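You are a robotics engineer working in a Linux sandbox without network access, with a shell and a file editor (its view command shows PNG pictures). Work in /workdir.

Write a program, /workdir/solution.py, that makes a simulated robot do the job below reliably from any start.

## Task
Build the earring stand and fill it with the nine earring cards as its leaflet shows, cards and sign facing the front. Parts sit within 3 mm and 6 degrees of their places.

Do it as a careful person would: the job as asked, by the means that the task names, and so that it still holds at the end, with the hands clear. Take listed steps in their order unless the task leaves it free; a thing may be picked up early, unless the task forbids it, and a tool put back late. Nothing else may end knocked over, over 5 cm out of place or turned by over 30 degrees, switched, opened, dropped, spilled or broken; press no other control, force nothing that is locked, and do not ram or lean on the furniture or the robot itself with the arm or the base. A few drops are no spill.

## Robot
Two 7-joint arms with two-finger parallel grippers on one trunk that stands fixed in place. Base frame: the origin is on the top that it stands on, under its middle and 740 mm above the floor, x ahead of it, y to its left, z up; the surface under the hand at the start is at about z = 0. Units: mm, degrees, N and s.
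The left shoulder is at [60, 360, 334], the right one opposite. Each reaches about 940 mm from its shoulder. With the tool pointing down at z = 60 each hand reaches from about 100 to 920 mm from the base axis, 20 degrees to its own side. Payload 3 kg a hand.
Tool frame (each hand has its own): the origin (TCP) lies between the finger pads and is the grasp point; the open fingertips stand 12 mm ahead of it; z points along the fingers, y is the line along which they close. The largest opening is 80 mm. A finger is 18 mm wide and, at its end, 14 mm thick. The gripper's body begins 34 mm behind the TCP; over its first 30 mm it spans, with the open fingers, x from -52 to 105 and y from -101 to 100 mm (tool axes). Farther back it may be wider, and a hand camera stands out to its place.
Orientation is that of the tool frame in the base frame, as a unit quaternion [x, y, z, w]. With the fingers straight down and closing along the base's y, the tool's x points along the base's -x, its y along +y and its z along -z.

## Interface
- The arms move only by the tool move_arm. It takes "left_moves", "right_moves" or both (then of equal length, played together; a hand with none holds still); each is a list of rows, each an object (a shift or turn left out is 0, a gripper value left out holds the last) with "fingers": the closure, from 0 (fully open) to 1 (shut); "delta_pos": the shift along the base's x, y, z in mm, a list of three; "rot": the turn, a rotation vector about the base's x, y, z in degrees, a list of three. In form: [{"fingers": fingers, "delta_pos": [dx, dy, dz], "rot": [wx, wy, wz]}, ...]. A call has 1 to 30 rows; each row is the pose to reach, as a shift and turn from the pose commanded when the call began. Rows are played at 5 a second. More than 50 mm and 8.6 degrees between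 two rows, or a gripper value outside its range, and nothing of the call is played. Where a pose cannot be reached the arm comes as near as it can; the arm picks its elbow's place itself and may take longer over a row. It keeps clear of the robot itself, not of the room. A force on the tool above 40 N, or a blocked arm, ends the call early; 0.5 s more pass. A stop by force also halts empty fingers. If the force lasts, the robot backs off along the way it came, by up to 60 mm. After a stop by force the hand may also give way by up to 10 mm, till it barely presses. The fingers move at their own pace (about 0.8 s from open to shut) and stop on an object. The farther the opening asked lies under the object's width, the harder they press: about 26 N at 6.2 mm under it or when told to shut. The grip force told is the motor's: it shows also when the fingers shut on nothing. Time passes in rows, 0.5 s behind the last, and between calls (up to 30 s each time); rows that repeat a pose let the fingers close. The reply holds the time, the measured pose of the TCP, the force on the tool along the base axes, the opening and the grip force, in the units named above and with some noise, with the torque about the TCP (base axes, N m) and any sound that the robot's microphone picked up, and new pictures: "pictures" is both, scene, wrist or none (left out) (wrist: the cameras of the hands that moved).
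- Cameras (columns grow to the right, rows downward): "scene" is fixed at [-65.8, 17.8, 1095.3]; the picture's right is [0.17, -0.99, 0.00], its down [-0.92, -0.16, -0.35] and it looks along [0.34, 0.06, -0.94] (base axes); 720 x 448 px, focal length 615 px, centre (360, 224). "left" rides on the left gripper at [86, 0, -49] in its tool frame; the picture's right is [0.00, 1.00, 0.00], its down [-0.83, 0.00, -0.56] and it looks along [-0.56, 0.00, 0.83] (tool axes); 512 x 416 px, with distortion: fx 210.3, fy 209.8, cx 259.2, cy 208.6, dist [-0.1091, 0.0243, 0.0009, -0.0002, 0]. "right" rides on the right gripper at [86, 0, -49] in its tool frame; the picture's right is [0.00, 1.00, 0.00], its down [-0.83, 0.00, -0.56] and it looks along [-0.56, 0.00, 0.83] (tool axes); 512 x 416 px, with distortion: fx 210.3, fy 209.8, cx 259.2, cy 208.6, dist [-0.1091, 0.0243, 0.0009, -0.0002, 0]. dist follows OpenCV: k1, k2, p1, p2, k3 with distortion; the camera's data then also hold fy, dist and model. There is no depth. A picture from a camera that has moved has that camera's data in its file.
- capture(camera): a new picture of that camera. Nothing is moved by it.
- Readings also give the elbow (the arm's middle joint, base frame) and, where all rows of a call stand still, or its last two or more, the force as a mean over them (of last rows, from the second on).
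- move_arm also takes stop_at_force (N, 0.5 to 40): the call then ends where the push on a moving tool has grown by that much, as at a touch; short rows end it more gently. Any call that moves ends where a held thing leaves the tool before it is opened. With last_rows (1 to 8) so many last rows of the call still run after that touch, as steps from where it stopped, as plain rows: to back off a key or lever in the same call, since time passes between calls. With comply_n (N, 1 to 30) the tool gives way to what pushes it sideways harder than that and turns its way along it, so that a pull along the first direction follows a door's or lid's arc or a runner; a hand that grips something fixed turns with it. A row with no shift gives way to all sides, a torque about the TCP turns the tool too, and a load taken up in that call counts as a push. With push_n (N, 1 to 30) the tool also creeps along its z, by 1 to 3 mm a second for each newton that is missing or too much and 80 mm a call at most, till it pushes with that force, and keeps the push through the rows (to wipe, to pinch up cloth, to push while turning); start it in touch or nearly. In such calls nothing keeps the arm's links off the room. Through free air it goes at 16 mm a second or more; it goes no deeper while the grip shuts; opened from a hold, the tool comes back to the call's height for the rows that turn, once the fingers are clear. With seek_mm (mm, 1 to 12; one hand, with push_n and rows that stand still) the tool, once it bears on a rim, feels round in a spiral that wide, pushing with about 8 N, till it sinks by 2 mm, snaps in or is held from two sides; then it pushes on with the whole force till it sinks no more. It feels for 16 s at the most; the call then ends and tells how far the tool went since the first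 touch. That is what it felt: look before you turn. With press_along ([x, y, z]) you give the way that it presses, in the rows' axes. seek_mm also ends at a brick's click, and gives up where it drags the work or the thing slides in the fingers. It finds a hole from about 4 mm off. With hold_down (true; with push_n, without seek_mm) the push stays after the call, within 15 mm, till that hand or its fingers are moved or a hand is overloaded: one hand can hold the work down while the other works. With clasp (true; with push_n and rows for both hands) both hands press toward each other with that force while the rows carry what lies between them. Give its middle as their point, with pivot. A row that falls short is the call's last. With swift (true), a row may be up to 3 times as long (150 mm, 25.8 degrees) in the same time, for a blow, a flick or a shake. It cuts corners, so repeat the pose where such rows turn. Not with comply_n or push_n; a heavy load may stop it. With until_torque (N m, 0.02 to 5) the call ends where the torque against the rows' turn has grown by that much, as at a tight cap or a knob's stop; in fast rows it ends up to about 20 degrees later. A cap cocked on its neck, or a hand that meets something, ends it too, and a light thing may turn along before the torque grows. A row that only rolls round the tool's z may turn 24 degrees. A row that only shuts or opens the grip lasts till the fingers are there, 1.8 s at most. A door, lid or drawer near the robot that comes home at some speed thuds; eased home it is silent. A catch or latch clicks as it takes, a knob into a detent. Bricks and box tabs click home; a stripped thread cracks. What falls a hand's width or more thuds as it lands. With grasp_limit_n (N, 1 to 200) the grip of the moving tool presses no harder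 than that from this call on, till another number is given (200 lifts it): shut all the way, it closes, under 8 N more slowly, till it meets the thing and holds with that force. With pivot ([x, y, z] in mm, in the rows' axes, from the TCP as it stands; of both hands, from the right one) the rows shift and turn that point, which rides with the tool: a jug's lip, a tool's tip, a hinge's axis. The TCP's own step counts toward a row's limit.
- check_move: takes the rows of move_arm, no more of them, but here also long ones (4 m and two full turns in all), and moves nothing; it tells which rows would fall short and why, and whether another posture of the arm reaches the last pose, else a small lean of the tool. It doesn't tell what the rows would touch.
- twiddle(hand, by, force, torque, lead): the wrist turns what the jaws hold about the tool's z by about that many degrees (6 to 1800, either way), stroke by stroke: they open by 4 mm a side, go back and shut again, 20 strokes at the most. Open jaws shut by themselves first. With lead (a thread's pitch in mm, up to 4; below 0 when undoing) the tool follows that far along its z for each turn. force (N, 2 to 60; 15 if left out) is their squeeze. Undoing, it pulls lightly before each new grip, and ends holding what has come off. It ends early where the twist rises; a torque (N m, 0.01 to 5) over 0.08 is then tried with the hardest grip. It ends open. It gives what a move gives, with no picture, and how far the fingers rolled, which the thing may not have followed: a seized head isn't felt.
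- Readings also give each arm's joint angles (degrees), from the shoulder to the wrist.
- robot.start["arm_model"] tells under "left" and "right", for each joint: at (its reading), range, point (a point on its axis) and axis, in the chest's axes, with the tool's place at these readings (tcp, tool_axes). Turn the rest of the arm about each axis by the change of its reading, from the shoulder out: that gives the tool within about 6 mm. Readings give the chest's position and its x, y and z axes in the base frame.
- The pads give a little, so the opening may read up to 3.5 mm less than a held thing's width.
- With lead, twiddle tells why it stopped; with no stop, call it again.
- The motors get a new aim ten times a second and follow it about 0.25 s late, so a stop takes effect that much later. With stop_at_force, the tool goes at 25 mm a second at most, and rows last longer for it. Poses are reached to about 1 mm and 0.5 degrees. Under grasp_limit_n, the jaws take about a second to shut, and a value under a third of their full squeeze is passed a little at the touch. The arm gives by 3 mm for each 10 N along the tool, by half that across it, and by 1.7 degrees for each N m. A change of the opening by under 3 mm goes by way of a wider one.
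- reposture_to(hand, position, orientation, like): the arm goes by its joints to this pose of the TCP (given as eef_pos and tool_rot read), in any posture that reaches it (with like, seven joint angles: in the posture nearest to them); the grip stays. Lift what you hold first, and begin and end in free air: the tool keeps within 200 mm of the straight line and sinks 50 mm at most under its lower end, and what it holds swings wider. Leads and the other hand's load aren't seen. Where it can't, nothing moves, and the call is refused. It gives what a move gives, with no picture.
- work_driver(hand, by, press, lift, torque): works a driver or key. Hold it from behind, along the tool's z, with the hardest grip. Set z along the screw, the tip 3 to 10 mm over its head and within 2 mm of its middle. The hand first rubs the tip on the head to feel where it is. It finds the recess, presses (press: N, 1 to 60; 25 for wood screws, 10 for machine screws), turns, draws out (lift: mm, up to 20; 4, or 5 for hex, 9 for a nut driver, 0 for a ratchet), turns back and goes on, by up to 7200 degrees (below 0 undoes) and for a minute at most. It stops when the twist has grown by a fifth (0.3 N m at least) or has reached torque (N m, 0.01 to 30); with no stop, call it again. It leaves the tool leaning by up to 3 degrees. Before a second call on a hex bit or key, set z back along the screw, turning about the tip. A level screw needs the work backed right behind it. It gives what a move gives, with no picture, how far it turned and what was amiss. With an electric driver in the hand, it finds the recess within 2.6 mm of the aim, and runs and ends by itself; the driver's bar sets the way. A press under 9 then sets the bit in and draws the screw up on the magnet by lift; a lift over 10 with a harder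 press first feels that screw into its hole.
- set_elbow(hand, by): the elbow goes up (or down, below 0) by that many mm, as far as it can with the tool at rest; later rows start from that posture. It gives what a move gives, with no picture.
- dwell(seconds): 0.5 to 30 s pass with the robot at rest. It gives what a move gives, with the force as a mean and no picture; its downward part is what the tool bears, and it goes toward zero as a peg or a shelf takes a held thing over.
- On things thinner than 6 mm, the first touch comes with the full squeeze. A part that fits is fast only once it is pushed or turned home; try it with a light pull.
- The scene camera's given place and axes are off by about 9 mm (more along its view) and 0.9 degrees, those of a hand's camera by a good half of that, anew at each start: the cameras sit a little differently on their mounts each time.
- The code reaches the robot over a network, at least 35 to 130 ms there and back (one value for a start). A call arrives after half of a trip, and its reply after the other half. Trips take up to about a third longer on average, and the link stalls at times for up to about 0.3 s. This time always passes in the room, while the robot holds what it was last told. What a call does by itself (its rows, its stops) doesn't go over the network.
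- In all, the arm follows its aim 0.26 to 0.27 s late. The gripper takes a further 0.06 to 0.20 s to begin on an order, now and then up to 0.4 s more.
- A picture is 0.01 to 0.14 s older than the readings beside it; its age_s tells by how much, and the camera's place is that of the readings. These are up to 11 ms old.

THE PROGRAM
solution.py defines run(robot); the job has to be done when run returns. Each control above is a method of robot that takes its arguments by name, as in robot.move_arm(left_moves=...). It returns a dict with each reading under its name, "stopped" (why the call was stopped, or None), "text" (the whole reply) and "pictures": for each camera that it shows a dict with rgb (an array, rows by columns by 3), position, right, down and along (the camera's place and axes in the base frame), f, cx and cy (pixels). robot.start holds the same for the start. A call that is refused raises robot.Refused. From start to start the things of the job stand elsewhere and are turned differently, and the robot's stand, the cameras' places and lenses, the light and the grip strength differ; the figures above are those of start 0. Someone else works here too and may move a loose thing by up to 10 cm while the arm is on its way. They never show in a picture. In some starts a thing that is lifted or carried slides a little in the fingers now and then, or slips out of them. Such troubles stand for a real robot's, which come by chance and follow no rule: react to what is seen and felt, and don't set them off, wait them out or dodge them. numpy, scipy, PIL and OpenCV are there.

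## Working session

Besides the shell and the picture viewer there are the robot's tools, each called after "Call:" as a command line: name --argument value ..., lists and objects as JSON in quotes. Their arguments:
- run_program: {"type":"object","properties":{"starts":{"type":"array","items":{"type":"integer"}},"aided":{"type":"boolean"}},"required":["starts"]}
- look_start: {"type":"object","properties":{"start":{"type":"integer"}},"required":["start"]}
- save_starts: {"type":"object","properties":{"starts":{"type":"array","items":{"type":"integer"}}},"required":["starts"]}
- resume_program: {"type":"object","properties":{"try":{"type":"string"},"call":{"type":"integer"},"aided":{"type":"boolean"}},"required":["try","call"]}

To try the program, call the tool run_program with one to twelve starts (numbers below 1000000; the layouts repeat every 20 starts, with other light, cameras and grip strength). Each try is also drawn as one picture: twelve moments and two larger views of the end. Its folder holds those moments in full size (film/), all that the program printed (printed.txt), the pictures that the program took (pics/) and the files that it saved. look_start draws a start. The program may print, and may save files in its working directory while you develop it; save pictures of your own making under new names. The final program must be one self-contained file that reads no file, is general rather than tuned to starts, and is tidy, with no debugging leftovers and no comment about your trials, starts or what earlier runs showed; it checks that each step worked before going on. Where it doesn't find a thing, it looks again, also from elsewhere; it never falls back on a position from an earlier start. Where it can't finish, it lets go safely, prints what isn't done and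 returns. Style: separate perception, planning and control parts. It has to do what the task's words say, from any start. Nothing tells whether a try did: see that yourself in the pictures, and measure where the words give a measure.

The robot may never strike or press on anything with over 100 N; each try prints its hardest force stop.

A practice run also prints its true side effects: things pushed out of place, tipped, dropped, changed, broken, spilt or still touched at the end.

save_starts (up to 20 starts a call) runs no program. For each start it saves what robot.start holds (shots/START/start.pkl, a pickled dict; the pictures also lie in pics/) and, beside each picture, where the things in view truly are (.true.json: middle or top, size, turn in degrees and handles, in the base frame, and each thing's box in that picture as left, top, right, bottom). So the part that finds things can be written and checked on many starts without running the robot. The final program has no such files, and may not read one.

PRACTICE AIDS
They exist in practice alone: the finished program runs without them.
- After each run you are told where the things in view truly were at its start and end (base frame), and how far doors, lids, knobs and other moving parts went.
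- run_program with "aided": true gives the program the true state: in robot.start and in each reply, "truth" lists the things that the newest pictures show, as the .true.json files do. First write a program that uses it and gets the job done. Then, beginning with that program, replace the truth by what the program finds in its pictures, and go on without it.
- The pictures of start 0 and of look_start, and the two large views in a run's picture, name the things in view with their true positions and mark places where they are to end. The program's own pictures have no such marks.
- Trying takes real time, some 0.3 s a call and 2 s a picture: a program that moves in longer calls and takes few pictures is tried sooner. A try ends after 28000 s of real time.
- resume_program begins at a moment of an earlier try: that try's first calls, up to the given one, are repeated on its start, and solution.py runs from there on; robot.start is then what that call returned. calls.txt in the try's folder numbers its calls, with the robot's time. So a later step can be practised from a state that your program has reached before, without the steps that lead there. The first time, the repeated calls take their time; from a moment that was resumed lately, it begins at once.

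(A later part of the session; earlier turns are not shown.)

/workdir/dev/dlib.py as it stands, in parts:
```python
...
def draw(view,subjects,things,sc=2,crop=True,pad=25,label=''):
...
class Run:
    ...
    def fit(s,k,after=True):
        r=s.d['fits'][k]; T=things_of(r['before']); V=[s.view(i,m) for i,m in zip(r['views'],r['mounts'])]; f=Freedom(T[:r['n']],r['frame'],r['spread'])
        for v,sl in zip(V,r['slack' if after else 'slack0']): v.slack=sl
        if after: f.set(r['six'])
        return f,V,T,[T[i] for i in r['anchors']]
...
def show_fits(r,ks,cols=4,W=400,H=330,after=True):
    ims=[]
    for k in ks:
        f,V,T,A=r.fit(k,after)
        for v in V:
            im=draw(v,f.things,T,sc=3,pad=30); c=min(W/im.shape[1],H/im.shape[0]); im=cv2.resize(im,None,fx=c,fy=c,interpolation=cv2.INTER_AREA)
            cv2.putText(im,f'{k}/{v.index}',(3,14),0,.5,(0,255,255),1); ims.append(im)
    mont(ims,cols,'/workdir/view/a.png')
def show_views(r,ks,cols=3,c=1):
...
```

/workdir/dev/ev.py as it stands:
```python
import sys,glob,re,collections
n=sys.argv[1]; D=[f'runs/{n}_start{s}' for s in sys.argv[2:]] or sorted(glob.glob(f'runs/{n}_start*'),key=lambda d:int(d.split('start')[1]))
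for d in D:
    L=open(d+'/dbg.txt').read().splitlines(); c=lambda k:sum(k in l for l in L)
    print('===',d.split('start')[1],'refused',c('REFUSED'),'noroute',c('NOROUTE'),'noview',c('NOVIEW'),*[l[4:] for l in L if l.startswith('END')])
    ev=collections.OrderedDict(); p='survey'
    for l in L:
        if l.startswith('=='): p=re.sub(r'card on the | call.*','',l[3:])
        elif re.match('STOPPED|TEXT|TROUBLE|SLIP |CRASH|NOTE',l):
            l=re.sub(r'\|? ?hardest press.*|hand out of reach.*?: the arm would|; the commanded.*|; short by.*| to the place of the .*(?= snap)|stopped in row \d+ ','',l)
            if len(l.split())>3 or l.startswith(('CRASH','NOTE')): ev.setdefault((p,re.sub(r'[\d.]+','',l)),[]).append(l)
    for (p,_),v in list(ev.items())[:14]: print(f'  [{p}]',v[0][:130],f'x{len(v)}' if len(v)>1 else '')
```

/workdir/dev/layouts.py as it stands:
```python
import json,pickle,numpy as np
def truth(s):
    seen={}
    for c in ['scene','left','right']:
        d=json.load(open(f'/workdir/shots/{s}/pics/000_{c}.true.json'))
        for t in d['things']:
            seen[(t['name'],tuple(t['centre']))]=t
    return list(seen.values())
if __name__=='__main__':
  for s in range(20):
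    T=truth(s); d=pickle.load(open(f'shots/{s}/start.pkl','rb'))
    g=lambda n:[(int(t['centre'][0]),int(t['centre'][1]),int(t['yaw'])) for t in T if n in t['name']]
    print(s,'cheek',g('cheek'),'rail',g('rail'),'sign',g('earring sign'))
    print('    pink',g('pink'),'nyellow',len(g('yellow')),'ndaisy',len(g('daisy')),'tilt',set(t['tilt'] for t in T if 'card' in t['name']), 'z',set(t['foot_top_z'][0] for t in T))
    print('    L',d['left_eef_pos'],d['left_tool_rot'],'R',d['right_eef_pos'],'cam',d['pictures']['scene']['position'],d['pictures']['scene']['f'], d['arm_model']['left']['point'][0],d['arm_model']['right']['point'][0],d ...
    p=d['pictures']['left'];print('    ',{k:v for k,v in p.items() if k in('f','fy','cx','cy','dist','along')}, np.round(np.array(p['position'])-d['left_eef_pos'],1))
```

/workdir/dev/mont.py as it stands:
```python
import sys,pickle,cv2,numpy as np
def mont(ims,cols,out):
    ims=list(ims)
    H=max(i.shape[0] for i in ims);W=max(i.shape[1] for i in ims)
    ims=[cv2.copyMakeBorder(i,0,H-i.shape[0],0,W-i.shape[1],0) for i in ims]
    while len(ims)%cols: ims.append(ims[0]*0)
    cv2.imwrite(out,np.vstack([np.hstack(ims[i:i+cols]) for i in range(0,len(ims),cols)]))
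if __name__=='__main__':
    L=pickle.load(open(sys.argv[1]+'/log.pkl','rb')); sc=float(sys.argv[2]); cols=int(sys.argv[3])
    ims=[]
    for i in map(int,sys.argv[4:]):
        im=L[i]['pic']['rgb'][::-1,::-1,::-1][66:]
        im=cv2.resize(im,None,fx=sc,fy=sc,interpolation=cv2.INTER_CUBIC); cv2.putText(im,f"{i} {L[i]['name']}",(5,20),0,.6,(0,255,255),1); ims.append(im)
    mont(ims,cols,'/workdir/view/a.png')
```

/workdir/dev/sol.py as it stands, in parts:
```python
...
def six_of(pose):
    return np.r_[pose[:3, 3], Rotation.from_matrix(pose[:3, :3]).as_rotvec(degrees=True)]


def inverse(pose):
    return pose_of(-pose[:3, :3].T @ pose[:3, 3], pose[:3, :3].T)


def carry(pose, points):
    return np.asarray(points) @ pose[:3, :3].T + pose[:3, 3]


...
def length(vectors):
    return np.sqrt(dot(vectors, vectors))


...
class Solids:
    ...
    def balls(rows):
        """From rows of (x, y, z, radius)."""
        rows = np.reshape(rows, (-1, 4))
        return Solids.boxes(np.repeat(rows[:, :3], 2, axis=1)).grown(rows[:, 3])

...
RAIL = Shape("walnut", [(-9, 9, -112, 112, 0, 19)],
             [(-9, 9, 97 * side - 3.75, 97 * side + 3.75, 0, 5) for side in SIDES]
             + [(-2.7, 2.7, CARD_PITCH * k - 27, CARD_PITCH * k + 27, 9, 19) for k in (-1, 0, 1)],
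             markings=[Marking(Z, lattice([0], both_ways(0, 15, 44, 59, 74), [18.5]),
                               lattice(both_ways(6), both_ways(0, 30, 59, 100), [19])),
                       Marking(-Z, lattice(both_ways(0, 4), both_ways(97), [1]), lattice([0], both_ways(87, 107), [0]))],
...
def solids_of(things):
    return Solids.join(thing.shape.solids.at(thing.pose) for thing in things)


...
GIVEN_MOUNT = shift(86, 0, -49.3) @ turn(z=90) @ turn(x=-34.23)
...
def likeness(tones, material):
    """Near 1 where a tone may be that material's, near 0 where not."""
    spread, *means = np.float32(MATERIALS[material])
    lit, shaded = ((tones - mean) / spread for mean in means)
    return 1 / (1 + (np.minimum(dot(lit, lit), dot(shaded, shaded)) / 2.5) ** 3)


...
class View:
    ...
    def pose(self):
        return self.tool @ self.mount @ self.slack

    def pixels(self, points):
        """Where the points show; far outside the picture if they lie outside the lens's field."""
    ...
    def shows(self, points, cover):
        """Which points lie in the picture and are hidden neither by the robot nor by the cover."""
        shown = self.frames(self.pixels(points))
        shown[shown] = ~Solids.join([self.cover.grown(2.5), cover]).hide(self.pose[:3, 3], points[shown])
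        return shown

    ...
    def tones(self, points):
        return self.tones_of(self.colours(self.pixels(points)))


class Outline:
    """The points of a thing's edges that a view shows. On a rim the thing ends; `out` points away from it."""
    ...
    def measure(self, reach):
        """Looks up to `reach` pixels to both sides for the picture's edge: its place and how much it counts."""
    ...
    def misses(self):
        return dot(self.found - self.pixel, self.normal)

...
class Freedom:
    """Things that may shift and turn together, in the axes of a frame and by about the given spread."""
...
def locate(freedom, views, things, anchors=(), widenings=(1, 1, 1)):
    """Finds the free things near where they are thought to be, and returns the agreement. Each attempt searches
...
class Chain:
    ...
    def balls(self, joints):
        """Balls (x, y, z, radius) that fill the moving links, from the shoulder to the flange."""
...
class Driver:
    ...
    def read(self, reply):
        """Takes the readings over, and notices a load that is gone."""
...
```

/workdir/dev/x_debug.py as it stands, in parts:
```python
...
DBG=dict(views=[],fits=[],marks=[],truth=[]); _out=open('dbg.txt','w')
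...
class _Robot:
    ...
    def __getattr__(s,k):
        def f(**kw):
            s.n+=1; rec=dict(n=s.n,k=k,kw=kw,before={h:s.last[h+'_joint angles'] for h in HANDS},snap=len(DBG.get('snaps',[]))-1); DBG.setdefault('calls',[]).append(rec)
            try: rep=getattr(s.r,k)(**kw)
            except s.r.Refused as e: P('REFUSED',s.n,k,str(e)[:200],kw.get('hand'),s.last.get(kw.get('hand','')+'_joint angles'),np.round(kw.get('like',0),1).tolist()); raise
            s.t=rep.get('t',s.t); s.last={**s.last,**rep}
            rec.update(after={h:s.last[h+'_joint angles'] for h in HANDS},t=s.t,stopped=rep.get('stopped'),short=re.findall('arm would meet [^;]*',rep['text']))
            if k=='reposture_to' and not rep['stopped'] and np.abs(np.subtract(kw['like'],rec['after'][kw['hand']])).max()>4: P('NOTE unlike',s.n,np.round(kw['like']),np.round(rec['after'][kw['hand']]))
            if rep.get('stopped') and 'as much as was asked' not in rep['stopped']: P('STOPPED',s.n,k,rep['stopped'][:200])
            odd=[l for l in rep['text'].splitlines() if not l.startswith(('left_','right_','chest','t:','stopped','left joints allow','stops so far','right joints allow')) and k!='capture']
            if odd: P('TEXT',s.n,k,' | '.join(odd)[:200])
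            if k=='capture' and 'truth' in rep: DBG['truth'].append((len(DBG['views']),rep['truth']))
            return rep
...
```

```bash
cd /workdir && sed -n '/== left card on the bottom/,$p' runs/024_start54/dbg.txt | cut -c1-170 | head -60
```

```text
== left card on the bottom rail call 615 t 1235 snap 70
 FETCH drop card [233.74 560.68 5. ] left grasp [0. 24. 65.] [0. -0.91 -0.41] w1.5 r0 cost 0.5 [-62. 27. -8. 138. 29. 82. 5.] call 615 t 1235 snap 71
 fit120 card block [104] [0.25 -0.87 -0. 0. -0. -0.22] agree 0.96 doubt 0.82
 glide 624 l togo [0.17 -0.19 -0.1 ] off [-0.17 0.19 0.1 ] [-0.03 -0.02 0.24] F [-0.1, -0.6, -0.6] w 21.2
 glide 625 l togo [-0.25 0.21 -0.3 ] off [0.25 -0.21 0.3 ] [-0.03 -0.02 0.24] F [-0.9, 0.4, -0.1] w 21.2
 grip 1.5 F [-0.1, -0.4, 0.3] [-0.02, 0.0, 0.02]
 DELIVER left cost 1.1 [-18. 7. -30. 161. 44. 77. -1.] call 627 t 1259 snap 72
NOTE unlike 628 [-18. -1. -31. 163. 39. 79. 5.] [-26. -1. -24. 164. 40. 79. 5.]
 fit121 base [105, 106] [0.02 -0.08 -0. 0. -0. 0.09] agree 0.78 doubt 0.49
 fit122 rail [105, 106] [-0.73 -0.67 0.39 -0.13 0.65 0.01] agree 0.83 doubt 0.84
 fit123 drop card [105, 106] [-6.16 -0.33 -1.61 0.24 2.15 0.14] agree 0.75 doubt 2.09
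 flips drop card [105, 106] [0.02 0.01 0. 0. ]
 DELIVER left cost 1.5 [-62. 3. 14. 164. 42. 73. 3.] call 634 t 1268 snap 73
 fit124 base [107, 108] [0.22 -0.4 -0. 0. -0. -0.01] agree 0.85 doubt 0.49
 fit125 rail [107, 108] [-0.25 -0.03 0.23 0.1 0.32 0.03] agree 0.87 doubt 0.75
 fit126 drop card [107, 108] [2.56 -0.02 0.56 0.02 -0.24 0.04] agree 0.86 doubt 0.76
 flips drop card [107, 108] [0.11 0.02 0. 0. ]
 glide 647 l togo [-0.08 0.35 -0.77] off [0.08 -0.35 0.77] [0.07 -0. 0.17] F [-0.5, -0.2, 0.2] w 1.5
 glide 648 l togo [-0.06 -0.24 -0.61] off [0.06 0.24 0.61] [0.02 -0.11 0.32] F [1.0, -0.3, 1.9] w 1.5
 glide 649 l togo [0.64 -0.44 -0.71] off [-0.64 0.44 0.71] [0.16 -0.17 0.37] F [1.3, 1.4, 0.4] w 1.5
 glide 650 l TOUCH togo [0.64 6.72 -5.23] off [-0.09 0.44 0.69] [0. 0. 0.] F [0.0, 2.1, 1.9] w 1.5
 circle off [-0.09 0.94 1.69] F [-0.3, 3.3, 4.1]
 glide 652 l TOUCH togo [1.55 6.72 -11.87] off [-0.02 1.59 1.24] [0. 0. 0.] F [1.5, 2.4, 3.7] w 1.5
 LOWER False h 9.1
 fit127 base [109, 110] [0.03 0.36 -0. 0. -0. 0.02] agree 0.82 doubt 0.49
 fit128 rail [109, 110] [-0.09 -0.02 -0.04 0.05 0.26 0.02] agree 0.89 doubt 0.76
 fit129 drop card [109, 110] [0.11 -0.01 0.25 0.01 -0.24 0.01] agree 0.89 doubt 0.58
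 flips drop card [109, 110] [0.11 0.03 0. 0. ]
 glide 658 l togo [0.22 -0.42 0.07] off [-0.22 0.42 -0.07] [-0.26 0.19 -0.14] F [0.7, 0.0, 0.5] w 1.5
 glide 659 l TOUCH togo [0.14 0.08 -1.68] off [0.07 -0.08 0.01] [0. 0. 0.] F [-0.6, 0.3, 0.5] w 1.5
 circle off [0.07 -0.58 0.81] F [1.2, 0.1, 1.1]
 glide 661 l TOUCH togo [1.55 4.65 -12.87] off [0.25 -0.07 0.01] [0. 0. 0.] F [-0.5, 0.5, 0.2] w 1.5
 LOWER False h 9.7
 fit130 base [111, 112] [0.12 -0.08 -0. 0. -0. 0.01] agree 0.81 doubt 0.49
 fit131 rail [111, 112] [-0.05 -0.14 -0.04 -0.02 -0.01 0.01] agree 0.85 doubt 0.75
 fit132 drop card [111, 112] [0.2 -0. 0.11 -0. -0.23 0.01] agree 0.87 doubt 0.56
 flips drop card [111, 112] [0.11 0.02 0. 0. ]
 glide 667 l togo [-0.37 0.14 0.16] off [0.37 -0.14 -0.16] [-0.2 0.07 -0.36] F [-0.5, -0.3, -0.3] w 1.5
 glide 668 l TOUCH togo [0.54 0.24 -1.59] off [-0.34 -0.24 -0.04] [0. 0. 0.] F [0.2, -0.4, -0.1] w 1.5
 circle off [-0.24 -0.14 0.36] F [1.4, -0.3, 2.3]
 glide 670 l TOUCH togo [1.66 3.9 -11.8 ] off [-0.01 0.27 0.09] [0. 0. 0.] F [2.0, -0.4, 0.7] w 1.5
 LOWER False h 8.7
 fit133 base [113, 114] [0.08 -0.05 -0. 0. -0. -0.04] agree 0.77 doubt 0.50
 fit134 rail [113, 114] [-0.05 0.06 -0.04 -0.07 0.19 -0.02] agree 0.87 doubt 0.75
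 fit135 drop card [113, 114] [0.01 -0. 0.07 0. -0.27 0.01] agree 0.89 doubt 0.56
 flips drop card [113, 114] [0.11 0.03 0. 0. ]
 glide 676 l togo [0.42 0.08 -0.22] off [-0.42 -0.08 0.22] [-0.41 -0.05 -0.35] F [-0.6, -0.3, -0.4] w 1.5
 glide 677 l togo [0.44 0.18 -0.76] off [-0.44 -0.18 0.76] [-0.47 0.02 -0.39] F [1.6, 0.2, -0.4] w 1.5
 glide 678 l togo [-0.16 -0.02 -0.46] off [0.16 0.02 0.46] [-0.3 0.06 -0.31] F [0.8, 0.8, 0.0] w 1.5
 glide 679 l TOUCH togo [0.34 -0.06 -0.44] off [-0.33 0.23 0.33] [0. 0. 0.] F [0.2, 0.2, 1.5] w 1.5
 circle off [0.17 1.03 0.93] F [-0.4, 1.0, 3.0]
 glide 681 l TOUCH togo [0.76 0.24 -6.58] off [0.27 0.84 0.19] [0. 0. 0.] F [1.2, 1.7, 0.7] w 1.5
 LOWER False h 5.3
 fit136 base [115, 116] [0.16 -0.07 -0. 0. -0. 0.01] agree 0.77 doubt 0.50
 fit137 rail [115, 116] [0.33 0.12 -0.02 0. -0.13 -0. ] agree 0.84 doubt 0.76
 fit138 drop card [115, 116] [0.25 -0. 0.07 0. -0.16 0.01] agree 0.86 doubt 0.56
 flips drop card [115, 116] [0.11 0.03 0. 0. ]
 glide 687 l togo [0.59 0.35 -0.09] off [-0.59 -0.35 0.09] [0.04 0.32 -0.17] F [-0.3, -0.1, 0.3] w 1.5
 glide 688 l TOUCH togo [0.31 -0.05 -1.64] off [-0.11 0.05 -0.01] [0. 0. 0.] F [-0.5, -0.1, 1.0] w 1.5
 circle off [0.39 0.95 1.39] F [-0.2, -1.3, 3.9]
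```

```bash
cd /workdir && cat dev/ed.py dev/build.sh && dev/py - <<'E'
s=open('/workdir/dev/x_debug.py').read()
s=s.replace("""np.abs(np.subtract(kw['like'],rec['after'][kw['hand']])).max()>4:""","""DBG.get('scene') and np.abs(np.diff(DBG['scene'].arms[kw['hand']].chain.balls(np.array([kw['like'],rec['after'][kw['hand']]])),axis=0)).max()>25:""")
s=s.replace("'right joints allow'))","'right joints allow','head pan'))")
open('/workdir/dev/x_debug.py','w').write(s)
s=open('/workdir/dev/ev.py').read()
s=s.replace("elif re.match('STOPPED|TEXT|TROUBLE|SLIP |CRASH|NOTE',l):","elif re.match('STOPPED|TEXT|TROUBLE|SLIP |CRASH|NOTE',l) and 'head pan' not in l and not (n=='024' and 'unlike' in l):")
s=s.replace("'noview',c('NOVIEW'),","'noview',c('NOVIEW'),'relower',c('LOWER False'),")
open('/workdir/dev/ev.py','w').write(s)
E
dev/py dev/ev.py 024 40 43 51 54 57
```

```text
def sub(f,*pairs):
    import glob
    f,=glob.glob('/workdir/dev/src/'+f+'*'); s=open(f).read()
    for a,b in zip(pairs[::2],pairs[1::2]):
        assert s.count(a)==1,(f,s.count(a),a); s=s.replace(a,b)
    open(f,'w').write(s)
#!/bin/bash
# build.sh            -> solution.py (final form) and dev/sol.py (importable copy)
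# build.sh EXTRA.py.. -> the same with development extras appended to solution.py
cd /workdir
python3 - "$@" <<'PY'
import sys,glob
t="\n\n".join(open(f).read().rstrip("\n")+"\n" for f in sorted(glob.glob('dev/src/*.py')))
open('dev/sol.py','w').write(t)
if sys.argv[1:]!=['lib']:
    open('solution.py','w').write(t+"".join("\n\n"+open(f).read() for f in sys.argv[1:]))
PY
=== 40 refused 3 noroute 7 noview 2 relower 0 cpu 200 s, 119 views, 683 calls, t 1284
  [top rail] NOTE find_fallen rail [369.32 79.89 122.74] call 630 t 1190 snap 62 
  [top rail] NOTE found rail [368.5 79.9 122.3] x [1. 0. 0.01] z [-0.01 0. 1. ] call 655 t 1233 snap 63 
  [sign] NOTE find_fallen sign [401.82 80.98 216.74] call 655 t 1233 snap 65 
  [sign] NOTE found sign [401. 80.6 216. ] x [1. 0. 0.02] z [-0.02 0. 1. ] call 682 t 1282 snap 66 
=== 43 refused 2 noroute 2 noview 0 relower 1 cpu 188 s, 120 views, 692 calls, t 1316
  [left bottom rail] TROUBLE in deliver the left arm finds no way snap 41 
  [inspect] NOTE not seated [6.29 3.19 5.02 1.08 2.48 0.4 ] 
  [middle rail] NOTE find_fallen rail [328.17 83.36 93.51] call 658 t 1251 snap 59 
  [middle rail] NOTE found rail [324.3 81.1 91.8] x [1. -0.03 0.02] z [-0.02 -0.01 1. ] call 690 t 1307 snap 60 
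  [middle rail] NOTE not seated [3. 0.91 3.35 0.65 -1.27 -1.62] 
  [middle rail] TROUBLE in advance no hand can bring a part there snap 61 x19
  [middle rail] TROUBLE in fill the middle rail could not be set in snap 80 
=== 51 refused 7 noroute 12 noview 5 relower 2 cpu 239 s, 106 views, 649 calls, t 1277
  [survey] NOTE flipped sign [16, 17] [0.29 0.37 0.07 -0. ] 
  [right post] TROUBLE in fetch the left arm finds no way snap 62 
  [sign] TROUBLE in advance no hand can bring a part there snap 69 x20
  [sign] TROUBLE in fill the sign could not be set in snap 89 
=== 54 refused 20 noroute 19 noview 5 relower 29 cpu 322 s, 191 views, 1141 calls, t 2131
  [middle middle rail] NOTE find_fallen hoop card [319.12 330.94 120.9 ] call 401 t 833 snap 52 
  [middle middle rail] NOTE flipped hoop card [69, 70, 71, 72] [-0.18 -0.14 0.01 0.01] 
  [middle middle rail] NOTE found hoop card [217.1 137. 37.6] x [-0.12 -0.83 0.54] z [0.98 -0.18 -0.06] call 442 t 916 snap 53 
  [middle middle rail] NOTE not seated [-136.3 -188.19 -48.24 -93.78 62.29 -96.96] 
  [middle middle rail] TROUBLE in fetch the fingers missed the hoop card snap 56 
  [middle middle rail] NOTE find_fallen hoop card [180.02 139.91 37.64] call 460 t 953 snap 57 
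  [middle middle rail] NOTE found hoop card [318.6 330.8 119.5] x [0.99 -0. 0.1 ] z [-0.1 0.01 0.99] call 497 t 1013 snap 58 
  [left bottom rail] TROUBLE in deliver the left card on the bottom rail does not go in snap 74 x4
  [left bottom rail] NOTE set_down left call 947 t 1796 snap 81 x2
  [left bottom rail] NOTE find_fallen drop card [277.8 -150.41 38.09] call 957 t 1820 snap 82 x2
  [left bottom rail] NOTE flipped drop card [163, 164, 165, 166] [-1.65 -1.71 0. 0. ] 
  [left bottom rail] NOTE found drop card [258.4 -120.4 4.7] x [-0.01 0. 1. ] z [1. -0. 0.01] call 988 t 1870 snap 83 
  [left bottom rail] NOTE not seated [-51.92 -508.64 -49.67 126.27 -0.44 127.67] 
  [left bottom rail] TROUBLE in deliver the right arm finds no way snap 87 x4
=== 57 refused 4 noroute 11 noview 2 relower 0 cpu 220 s, 143 views, 803 calls, t 1492
  [left top rail] NOTE find_fallen hoop card [366.99 87.97 154.9 ] call 278 t 518 snap 27 
  [left top rail] NOTE found hoop card [370.8 88.5 155.9] x [1. -0. -0.06] z [0.06 0. 1. ] call 307 t 568 snap 28 
  [left bottom rail] TROUBLE in deliver the left arm finds no way snap 54 x3
  [middle rail] NOTE find_fallen rail [322.36 29.61 88.66] call 719 t 1348 snap 78 
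  [middle rail] NOTE found rail [322.2 29.5 88.3] x [1. 0. -0.] z [0. -0. 1.] call 749 t 1397 snap 79 
  [top rail] NOTE find_fallen rail [369.05 30.12 122.69] call 749 t 1397 snap 81 
  [top rail] NOTE found rail [368.7 29.5 122.5] x [1. -0. 0.01] z [-0.01 -0. 1. ] call 777 t 1444 snap 82 
  [sign] NOTE find_fallen sign [401.64 29.72 216.42] call 777 t 1444 snap 84 
  [sign] NOTE found sign [401.4 29.6 216.3] x [1. -0. 0.03] z [-0.03 0. 1. ] call 802 t 1489 snap 85 
```

```bash
cd /workdir && ls runs/*/dbg.pkl | sed 's/runs.//;s/_start/:/;s/.dbg.pkl//' | tr '\n' ' '; df -h . | tail -1; du -sh runs; dev/py - <<'E'
from dlib import *
r=Run('24_54')
for k,f in enumerate(r.d['fits']):
    if f['agreed']<0.62 and k>45 and k<120: print(k,f['before'][0][0],f['views'],round(f['agreed'],2))
for n in ('24_40','24_57','24_43','24_51'):
  r=Run(n)
  for k,f in enumerate(r.d['fits']):
    if f['agreed']<0.62 and k>45: print(n,k,f['before'][0][0],f['views'],round(f['agreed'],2))
E
```

```text
011:19 011:2 012:0 012:1 012:3 012:4 012:5 012:6 012:7 012:8 012:9 013:10 013:11 013:12 013:13 013:14 013:15 013:16 013:17 013:18 014:3 014:7 015:3 015:7 016:1 016:11 016:3 016:4 016:6 016:9 017:10 017:16 017:17 017:19 017:21 017:26 017:3 017:31 017:4 017:5 017:8 017:9 019:19 024:40 024:42 024:43 024:51 024:54 024:57 /dev/vda        252G  2.6G   79G   4% /
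1.1G	runs
55 cheek [29] 0.18
90 hoop card [62, 63, 64] 0.53
91 base [65, 66] 0.6
94 hoop card [67, 68] 0.52
100 hoop card [78, 79, 80, 81] 0.39
102 hoop card [78, 79, 80, 81] 0.62
24_40 136 rail [103, 104] 0.4
24_40 138 rail [105, 106, 107, 108] 0.34
24_40 139 rail [105, 106, 107, 108] 0.33
24_40 151 sign [103, 104] 0.52
24_57 47 base [0] 0.18
24_57 48 sign [16] 0.61
24_57 74 cheek [41, 42] 0.43
24_57 81 hoop card [46, 47] 0.49
24_57 82 hoop card [48, 49] 0.3
24_57 84 hoop card [50, 51, 52, 53] 0.55
24_57 85 hoop card [50, 51, 52, 53] 0.49
24_57 148 rail [120, 121] 0.53
24_57 150 rail [122, 123, 124, 125] 0.38
24_57 151 rail [122, 123, 124, 125] 0.43
24_57 152 rail [120, 121] 0.29
24_57 154 rail [129, 130, 131, 132] 0.4
24_57 155 rail [129, 130, 131, 132] 0.35
24_57 167 sign [120, 121] 0.45
24_43 122 rail [92, 93] 0.62
24_43 144 rail [113, 114, 115, 116] 0.57
24_43 145 rail [113, 114, 115, 116] 0.44
24_43 146 rail [113, 114, 115, 116] 0.4
24_51 97 hoop card [63, 64] 0.48
24_51 104 hoop card [69, 70] 0.58
```

```bash
cd /workdir && dev/py - <<'E'
from dlib import *
ims=[]
for n,ks in (('24_54',(90,91,94)),('24_57',(74,81,82)),('24_51',(97,104))):
    r=Run(n)
    for k in ks:
        f,V,T,A=r.fit(k)
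        for v in V[-2:]:
            im=draw(v,f.things,T,sc=3,pad=30); c=min(400/im.shape[1],300/im.shape[0]); im=cv2.resize(im,None,fx=c,fy=c,interpolation=cv2.INTER_AREA)
            cv2.putText(im,f'{n} {k}/{v.index}',(3,14),0,.5,(0,255,255),1); ims.append(im)
            t=f.things[0]
            inner=carry(t.pose,t.shape.inner); inner=inner[v.shows(inner,solids_of(o for o in T if o is not t))]
            tn=v.tones(inner); l=Outline(t,v,T); l.measure(2.)
            if len(tn): print(n,k,v.index,t.name,len(tn),np.median(tn,0),'like %.2f'%likeness(tn,t.shape.material).mean(),'edges',l.rim.sum(),'%.2f'%(np.minimum(2*l.worth,1)*(abs(l.misses())<1.5))[l.rim].mean(), np.exp(v.table_colour))
mont(ims,4,'/workdir/view/a.png')
E
```

```text
24_54 90 63 hoop card 30 [-0.77  0.2  -0.03] like 0.19 edges 53 0.98 [ 80.  95. 111.]
24_54 90 64 hoop card 20 [-0.25  0.18 -0.02] like 0.04 edges 39 0.95 [72. 85. 97.]
24_54 91 65 base 39 [ 0.33  0.47 -0.01] like 0.01 edges 0 nan [38. 40. 43.]
24_54 91 66 base 34 [-0.92  0.72 -0.03] like 0.83 edges 91 0.99 [103. 122. 143.]
24_54 94 68 hoop card 34 [-1.19  0.23 -0.02] like 0.47 edges 42 0.90 [ 95.  113.  131.5]
24_57 74 41 cheek 2 [-0.06  0.58  0.04] like 1.00 edges 16 1.00 [ 87. 105. 124.]
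24_57 74 42 cheek 54 [-0.8   0.73  0.03] like 0.33 edges 69 0.95 [101. 123. 145.]
24_57 81 46 hoop card 27 [-0.76  0.33 -0.04] like 0.13 edges 18 0.72 [ 96. 116. 136.]
24_57 81 47 hoop card 21 [-0.92  0.23 -0.01] like 0.67 edges 22 1.00 [114. 137. 161.]
24_57 82 48 hoop card 36 [-0.38  0.49 -0.01] like 0.02 edges 42 0.50 [ 89. 108. 125.]
24_57 82 49 hoop card 16 [-1.17  0.5  -0.  ] like 0.24 edges 18 0.78 [101. 122. 143.]
24_51 97 64 hoop card 26 [-1.14  0.94  0.19] like 0.01 edges 31 0.59 [172. 189. 207.]
24_51 104 70 hoop card 34 [-1.08  0.28 -0.01] like 0.53 edges 42 0.86 [173. 190. 207.]<stdin>:13: RuntimeWarning: Mean of empty slice.
numpy/_core/_methods.py:144: RuntimeWarning: invalid value encountered in scalar divide
  ret = ret.dtype.type(ret / rcount)
```

View /workdir/view/a.png

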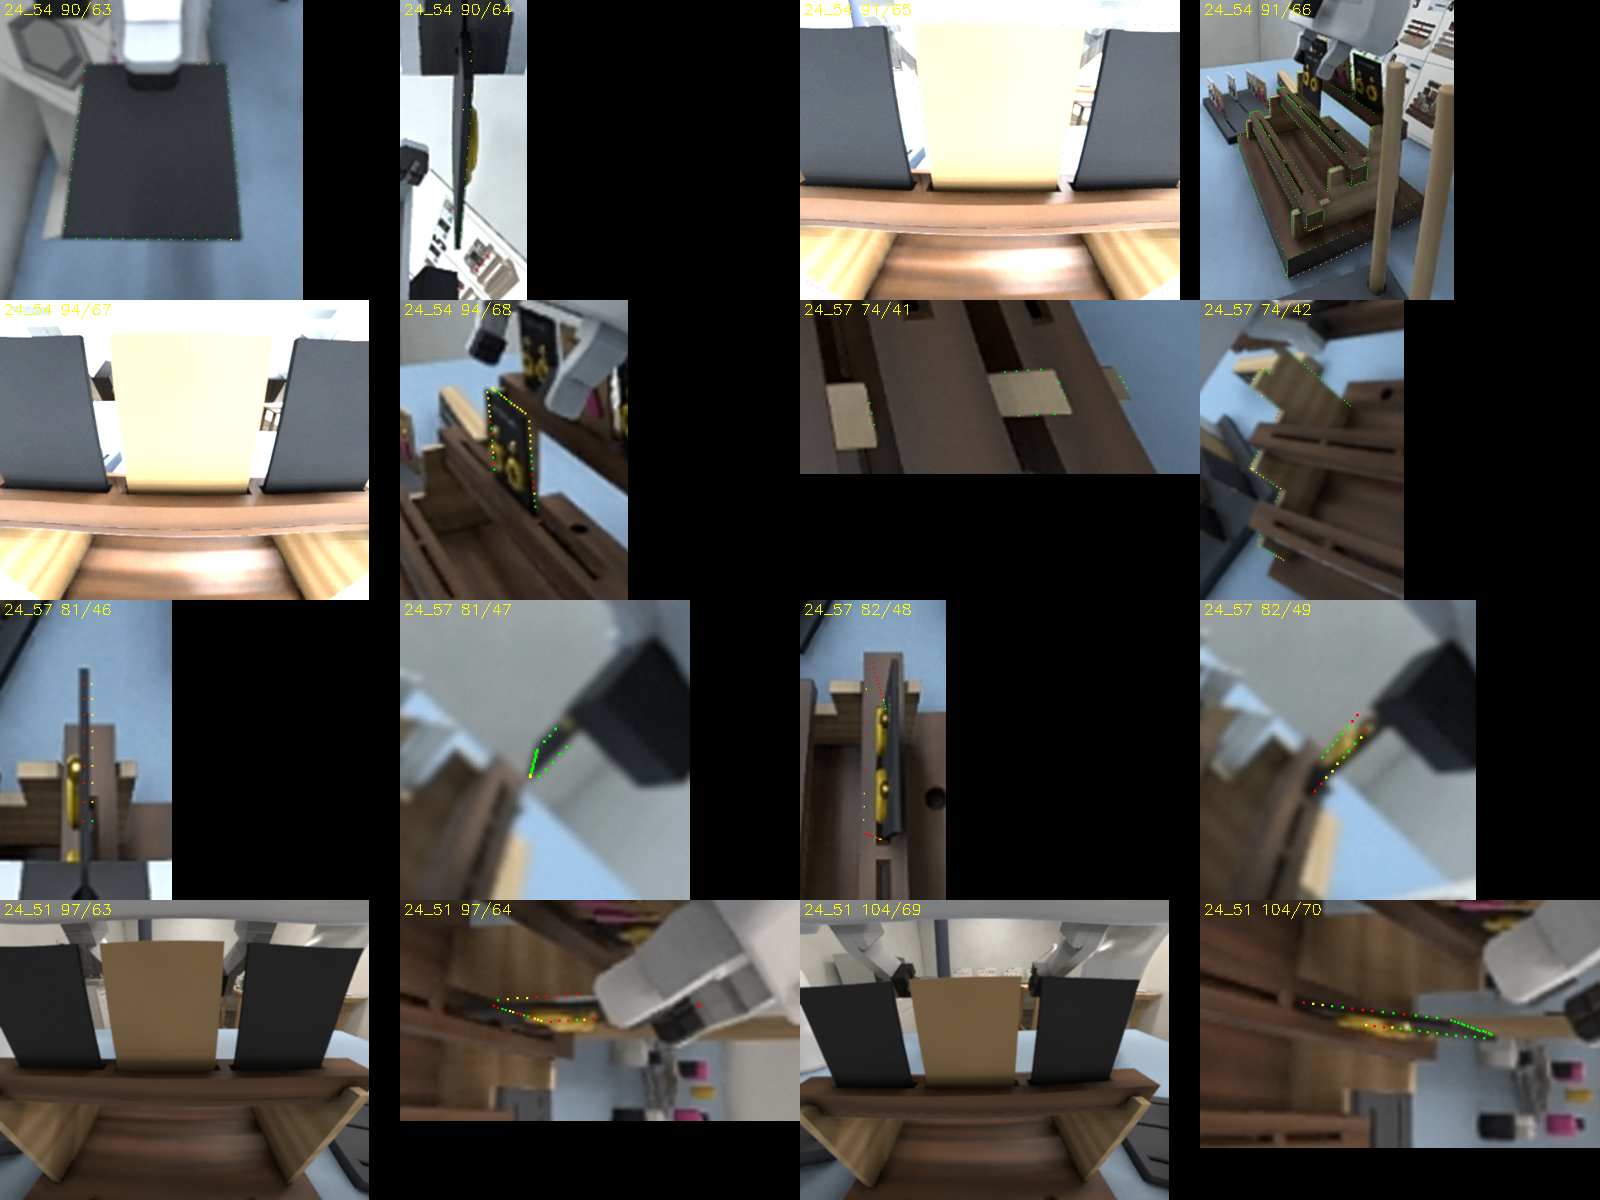

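```bash
cd /workdir && dev/py - <<'E'
from dlib import *
r=Run('24_54'); ims=[]
for k in (123,126,138):
    f,V,T,A=r.fit(k)
    rail=min((t for t in T if t.shape is RAIL),key=lambda t:t.pose[2,3])
    for v in V:
        im=draw(v,f.things+[rail],T,sc=4,crop=False); 
        p=v.pixels(f.things[0].middle-20*Z)*4
        if v.pose[2,1]>0: p=np.array(im.shape[1::-1])-p
        p=p.astype(int); im=im[max(p[1]-260,0):p[1]+260,max(p[0]-260,0):p[0]+260].copy()
        cv2.putText(im,f'{k}/{v.index}',(3,14),0,.5,(0,255,255),1); ims.append(im); print(v.pose[:3,3])
mont(ims[::2]+ims[1::2],3,'/workdir/view/a.png')
E
sed -n '/== left card on the bottom/,$p' runs/024_start54/dbg.txt | grep "LOWER" | tr '\n' ' '
```

```text
[248.68 422.59 237.47]
[192.78 255.35 262.28]
[247.35 414.25 243.  ]
[193.14 296.48 220.43]
[247.27 414.13 242.26]
[193.31 296.43 220.36]
 LOWER False h 9.1  LOWER False h 9.7  LOWER False h 8.7  LOWER False h 5.3  LOWER False h 10.2  LOWER False h 8.8  LOWER False h 5.1  LOWER False h 7.9  LOWER False h 8.3  LOWER False h 8.2  LOWER False h 6.3  LOWER False h 9.1  LOWER False h 8.6  LOWER False h 9.8  LOWER False h 6.7  LOWER False h 9.5  LOWER False h 6.8  LOWER False h 4.6  LOWER False h 8.3  LOWER False h 8.1  LOWER False h 7.8  LOWER False h 9.1  LOWER False h 9.2  LOWER False h 8.7  LOWER False h 3.2  LOWER False h 9.1  LOWER False h 8.0  LOWER False h 8.7  LOWER False h 8.7 
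```

View /workdir/view/a.png

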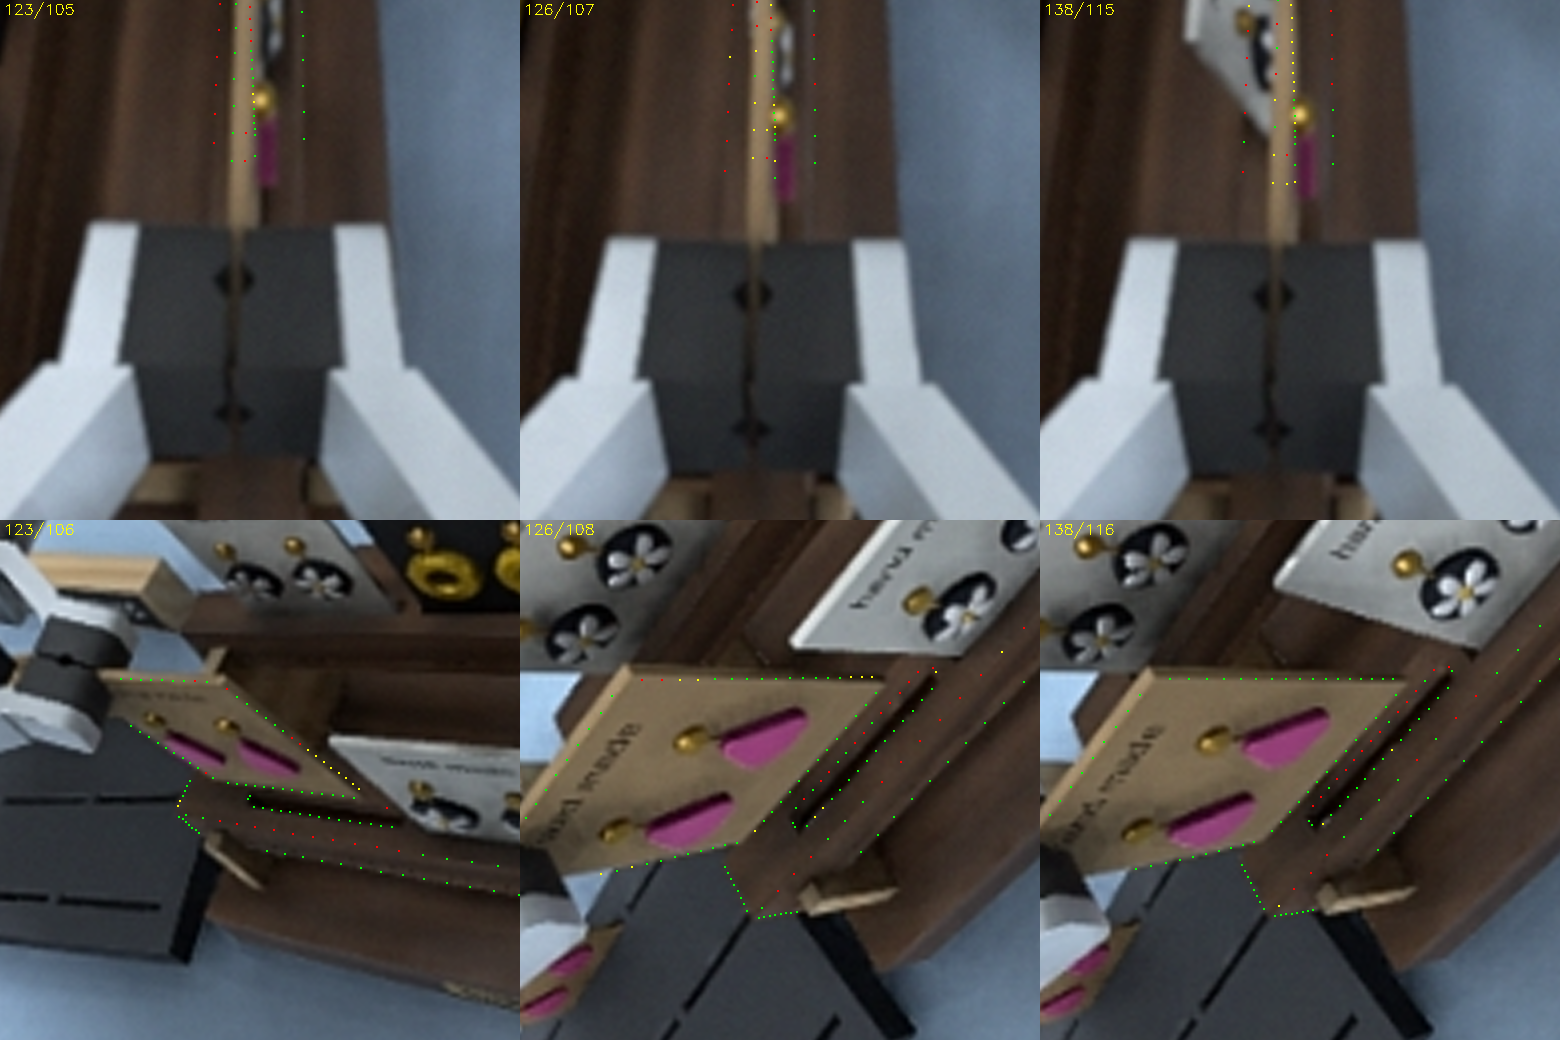

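```bash
cd /workdir && dev/py - <<'E'
from dlib import *
r=Run('24_54'); TR=dict(r.d['truth'])
for k in (123,126,129,132,135,138):
    f,V,T,A=r.fit(k); c=f.things[0]
    rail=min((t for t in T if t.shape is RAIL),key=lambda t:t.pose[2,3])
    tr=TR[V[1].index]
    for t in (c,rail):
        q=min(tr,key=lambda e:length(np.array(e['centre'])-t.middle)); print(k,t.name,t.middle,six_of(t.pose)[3:],q['centre'],q['yaw'],q['tilt'])
print(q)
E
sed -n '/== left card on the bottom/,$p' runs/024_start54/dbg.txt | grep "glide\|circle\|LOWER" | sed -n 22,60p | sed 's/off \[[^]]*\] \[[^]]*\]//' | cut -c1-110
```

```text
123 drop card [268.1  392.66 112.4 ] [-1.96 -7.27  0.06] [266.0, 389.0, 116.0] -90.0 7
123 rail [273.87 329.95  54.69] [-0.15  0.35 -0.04] [274.0, 330.0, 55.0] 90.0 0
126 drop card [265.67 387.16 118.7 ] [ 0.11 -6.94  0.22] [264.0, 385.0, 121.0] -90.0 7
126 rail [273.9  329.51  54.93] [-0.05  0.67 -0.02] [274.0, 330.0, 55.0] 90.0 0
129 drop card [265.21 387.57 118.31] [ 0.27 -6.78 -0.26] [263.0, 385.0, 120.0] -90.0 7
129 rail [273.88 329.83  54.89] [0.   0.93 0.01] [274.0, 330.0, 55.0] 90.0 0
132 drop card [265.68 387.38 118.65] [ 0.57 -6.9   0.02] [263.0, 385.0, 121.0] -90.0 7
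132 rail [273.95 329.6   54.85] [-0.02  0.92  0.03] [274.0, 330.0, 55.0] 90.0 0
135 drop card [265.58 386.37 118.18] [ 0.66 -6.73  0.01] [263.0, 384.0, 120.0] -90.0 7
135 rail [274.01 329.66  54.8 ] [-0.09  1.11 -0.03] [274.0, 330.0, 55.0] 90.0 0
138 drop card [265.75 387.08 117.83] [ 1.12 -7.12 -0.12] [263.0, 385.0, 120.0] -90.0 7
138 rail [274.48 329.7   54.78] [-0.09  0.98 -0.02] [274.0, 330.0, 55.0] 90.0 0
{'name': 'slotted rail', 'centre': [274.0, 330.0, 55.0], 'size': [224.0, 18.0, 19.0], 'yaw': 90.0, 'tilt': 0, 'foot_top_z': [45.0, 64.0]}
 glide 678 l togo [-0.16 -0.02 -0.46]  F [0.8, 0.8, 0.0] w 1.5
 glide 679 l TOUCH togo [0.34 -0.06 -0.44]  F [0.2, 0.2, 1.5] w 1.5
 circle off [0.17 1.03 0.93] F [-0.4, 1.0, 3.0]
 glide 681 l TOUCH togo [0.76 0.24 -6.58]  F [1.2, 1.7, 0.7] w 1.5
 LOWER False h 5.3
 glide 687 l togo [0.59 0.35 -0.09]  F [-0.3, -0.1, 0.3] w 1.5
 glide 688 l TOUCH togo [0.31 -0.05 -1.64]  F [-0.5, -0.1, 1.0] w 1.5
 circle off [0.39 0.95 1.39] F [-0.2, -1.3, 3.9]
 glide 690 l TOUCH togo [1.33 3.4 -13.48]  F [0.2, -0.3, 1.3] w 1.5
 LOWER False h 10.2
 glide 696 l togo [0.07 -0.14 0.39]  F [-0.7, -0.3, 0.5] w 1.5
 glide 697 l togo [0.19 -0.14 -0.65]  F [-0.4, 0.6, 0.5] w 1.5
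 glide 698 l TOUCH togo [-0.11 -1.94 -0.55]  F [0.6, 1.2, 1.4] w 1.5
 circle off [0.11 0.9 1.75] F [0.6, 2.0, 3.5]
 glide 700 l TOUCH togo [1.21 5.28 -12.1 ]  F [-0.9, 1.2, 2.8] w 1.5
 LOWER False h 8.8
 glide 706 l togo [-0.44 0.19 0.53]  F [-0.4, -0.2, -0.4] w 1.5
 glide 707 l TOUCH togo [-0.23 -0.11 -1.61]  F [0.3, -0.3, 0.9] w 1.5
 circle off [0.82 0.51 0.05] F [2.1, 0.7, 3.4]
 glide 709 l TOUCH togo [-0.1 2.19 -7.79]  F [1.1, 0.1, 1.2] w 1.5
 LOWER False h 5.1
 glide 724 l togo [0.42 -0.01 0.18]  F [0.3, 0.0, 0.4] w 1.5
 glide 725 l togo [-0.07 -0.7 -0.87]  F [0.0, 1.3, 0.3] w 1.5
 glide 726 l togo [-0.06 -0.9 -0.37]  F [0.2, 0.9, 3.0] w 1.5
 glide 727 l TOUCH togo [0.54 5.89 -4.79]  F [-0.1, 2.1, 1.3] w 1.5
 circle off [0.45 1.24 1.56] F [0.4, 2.1, 3.1]
 glide 729 l TOUCH togo [1.25 5.49 -10.74]  F [0.2, 2.5, 3.6] w 1.5
 LOWER False h 7.9
 glide 735 l togo [-0.32 -0.14 -0.43]  F [-0.4, 0.0, 0.2] w 1.5
 glide 736 l TOUCH togo [-0.01 -0.13 -1.67]  F [-0.4, 0.5, 1.1] w 1.5
 circle off [0.31 0.93 0.43] F [0.5, -0.7, 0.6]
 glide 738 l TOUCH togo [1.31 3.74 -11.44]  F [1.0, -0.2, 0.3] w 1.5
 LOWER False h 8.3
 glide 744 l togo [-0.46 0.23 -0.41]  F [-0.2, 0.5, 0.1] w 1.5
 glide 745 l togo [-0.05 -0.17 -0.25]  F [0.6, 0.1, 1.4] w 1.5
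 glide 746 l TOUCH togo [-0.44 -1.07 -0.55]  F [1.1, 1.0, 0.1] w 1.5
 circle off [0.34 0.8 1.05] F [0.2, 2.3, 4.1]
 glide 748 l TOUCH togo [1.27 6.12 -11.43]  F [1.4, 1.1, 3.6] w 1.5
 LOWER False h 8.2
```

```bash
cd /workdir && dev/py - <<'E'
from dlib import *
r=Run('24_54'); ims=[]
f,V,T,A=r.fit(123,False); c=f.things[0]; grip=inverse(f.frame)@c.pose
print('nominal',c.middle,[six_of(v.slack) for v in V],[six_of(inverse(GIVEN_MOUNT)@v.mount) for v in V])
def add(f,V,T):
    for v in V[1:]:
        im=draw(v,f.things,T,sc=6,pad=8); ims.append(im)
add(f,V,T)
print(locate(f,V,T,A,(0,)),f.six,c.middle,[six_of(v.slack) for v in V]); add(f,V,T)
for v in V:
    l=Outline(c,v,T); l.measure(2.); inner=carry(c.pose,c.shape.inner); inner=inner[v.shows(inner,solids_of(o for o in T if o is not c))]
    print(l.rim.sum(),l.misses()[l.rim].round(1),len(inner),likeness(v.tones(inner),'kraft').mean())
f,V,T,A=r.fit(126,False); c=f.things[0]; c.pose=f.frame@grip; f=Freedom([c],f.frame,f.spread); print(c.middle); add(f,V,T)
print(locate(f,V,T,A,(0,)),f.six,c.middle); add(f,V,T)
mont(ims,2,'/workdir/view/a.png')
E
```

```text
nominal [267.08 389.86 116.36] [array([ 0.09, -0.01,  0.23,  0.06,  0.02, -0.07]), array([ 0.13,  0.11, -0.14,  0.04,  0.03,  0.08])] [array([ 3.24,  3.68,  7.58,  0.01, -0.1 , -0.32]), array([ 5.53, -2.88,  3.6 , -0.02,  0.78,  0.3 ])]
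0.6332775501103752 [-0.05 -0.   -0.34  0.   -0.11 -0.01] [267.07 390.26 116.41] [array([ 0.16, -0.02,  0.22,  0.06,  0.01, -0.08]), array([ 0.13,  0.09, -0.11,  0.03,  0.03,  0.08])]
27 [-0.4 -1.1  0.7  0.8  0.7  0.5  0.6  0.8  0.8  0.7 -1.  -1.  -1.4 -0.3 -1.3 -1.1 -1.3 -1.   1.2  1.2  1.3  1.3  1.5  0.9  0.9 -0.2  2.4] 12 0.7460343
50 [ 0.6  0.8  0.3  0.5  1.1  0.6  0.6  0.3  0.3  0.4  0.3  0.5  0.3  0.3  0.3  1.1  0.8  0.7  0.6  0.4  0.4  0.7  0.8  0.1  0.1  0.1  0.   0.2  0.2  0.2  0.1  0.   0.1 -1.1 -1.2 -1.2 -1.1 -1.2 -1.2
 -1.2 -1.2  0.7  0.8 -1.3 -1.3 -1.3 -1.4 -1.3  0.8  0.9] 41 0.43512437
[264.86 385.7  120.61]
0.7488690156762193 [-0.57 -0.01 -0.29  0.01 -0.18  0.02] [264.93 386.32 120.15]
```

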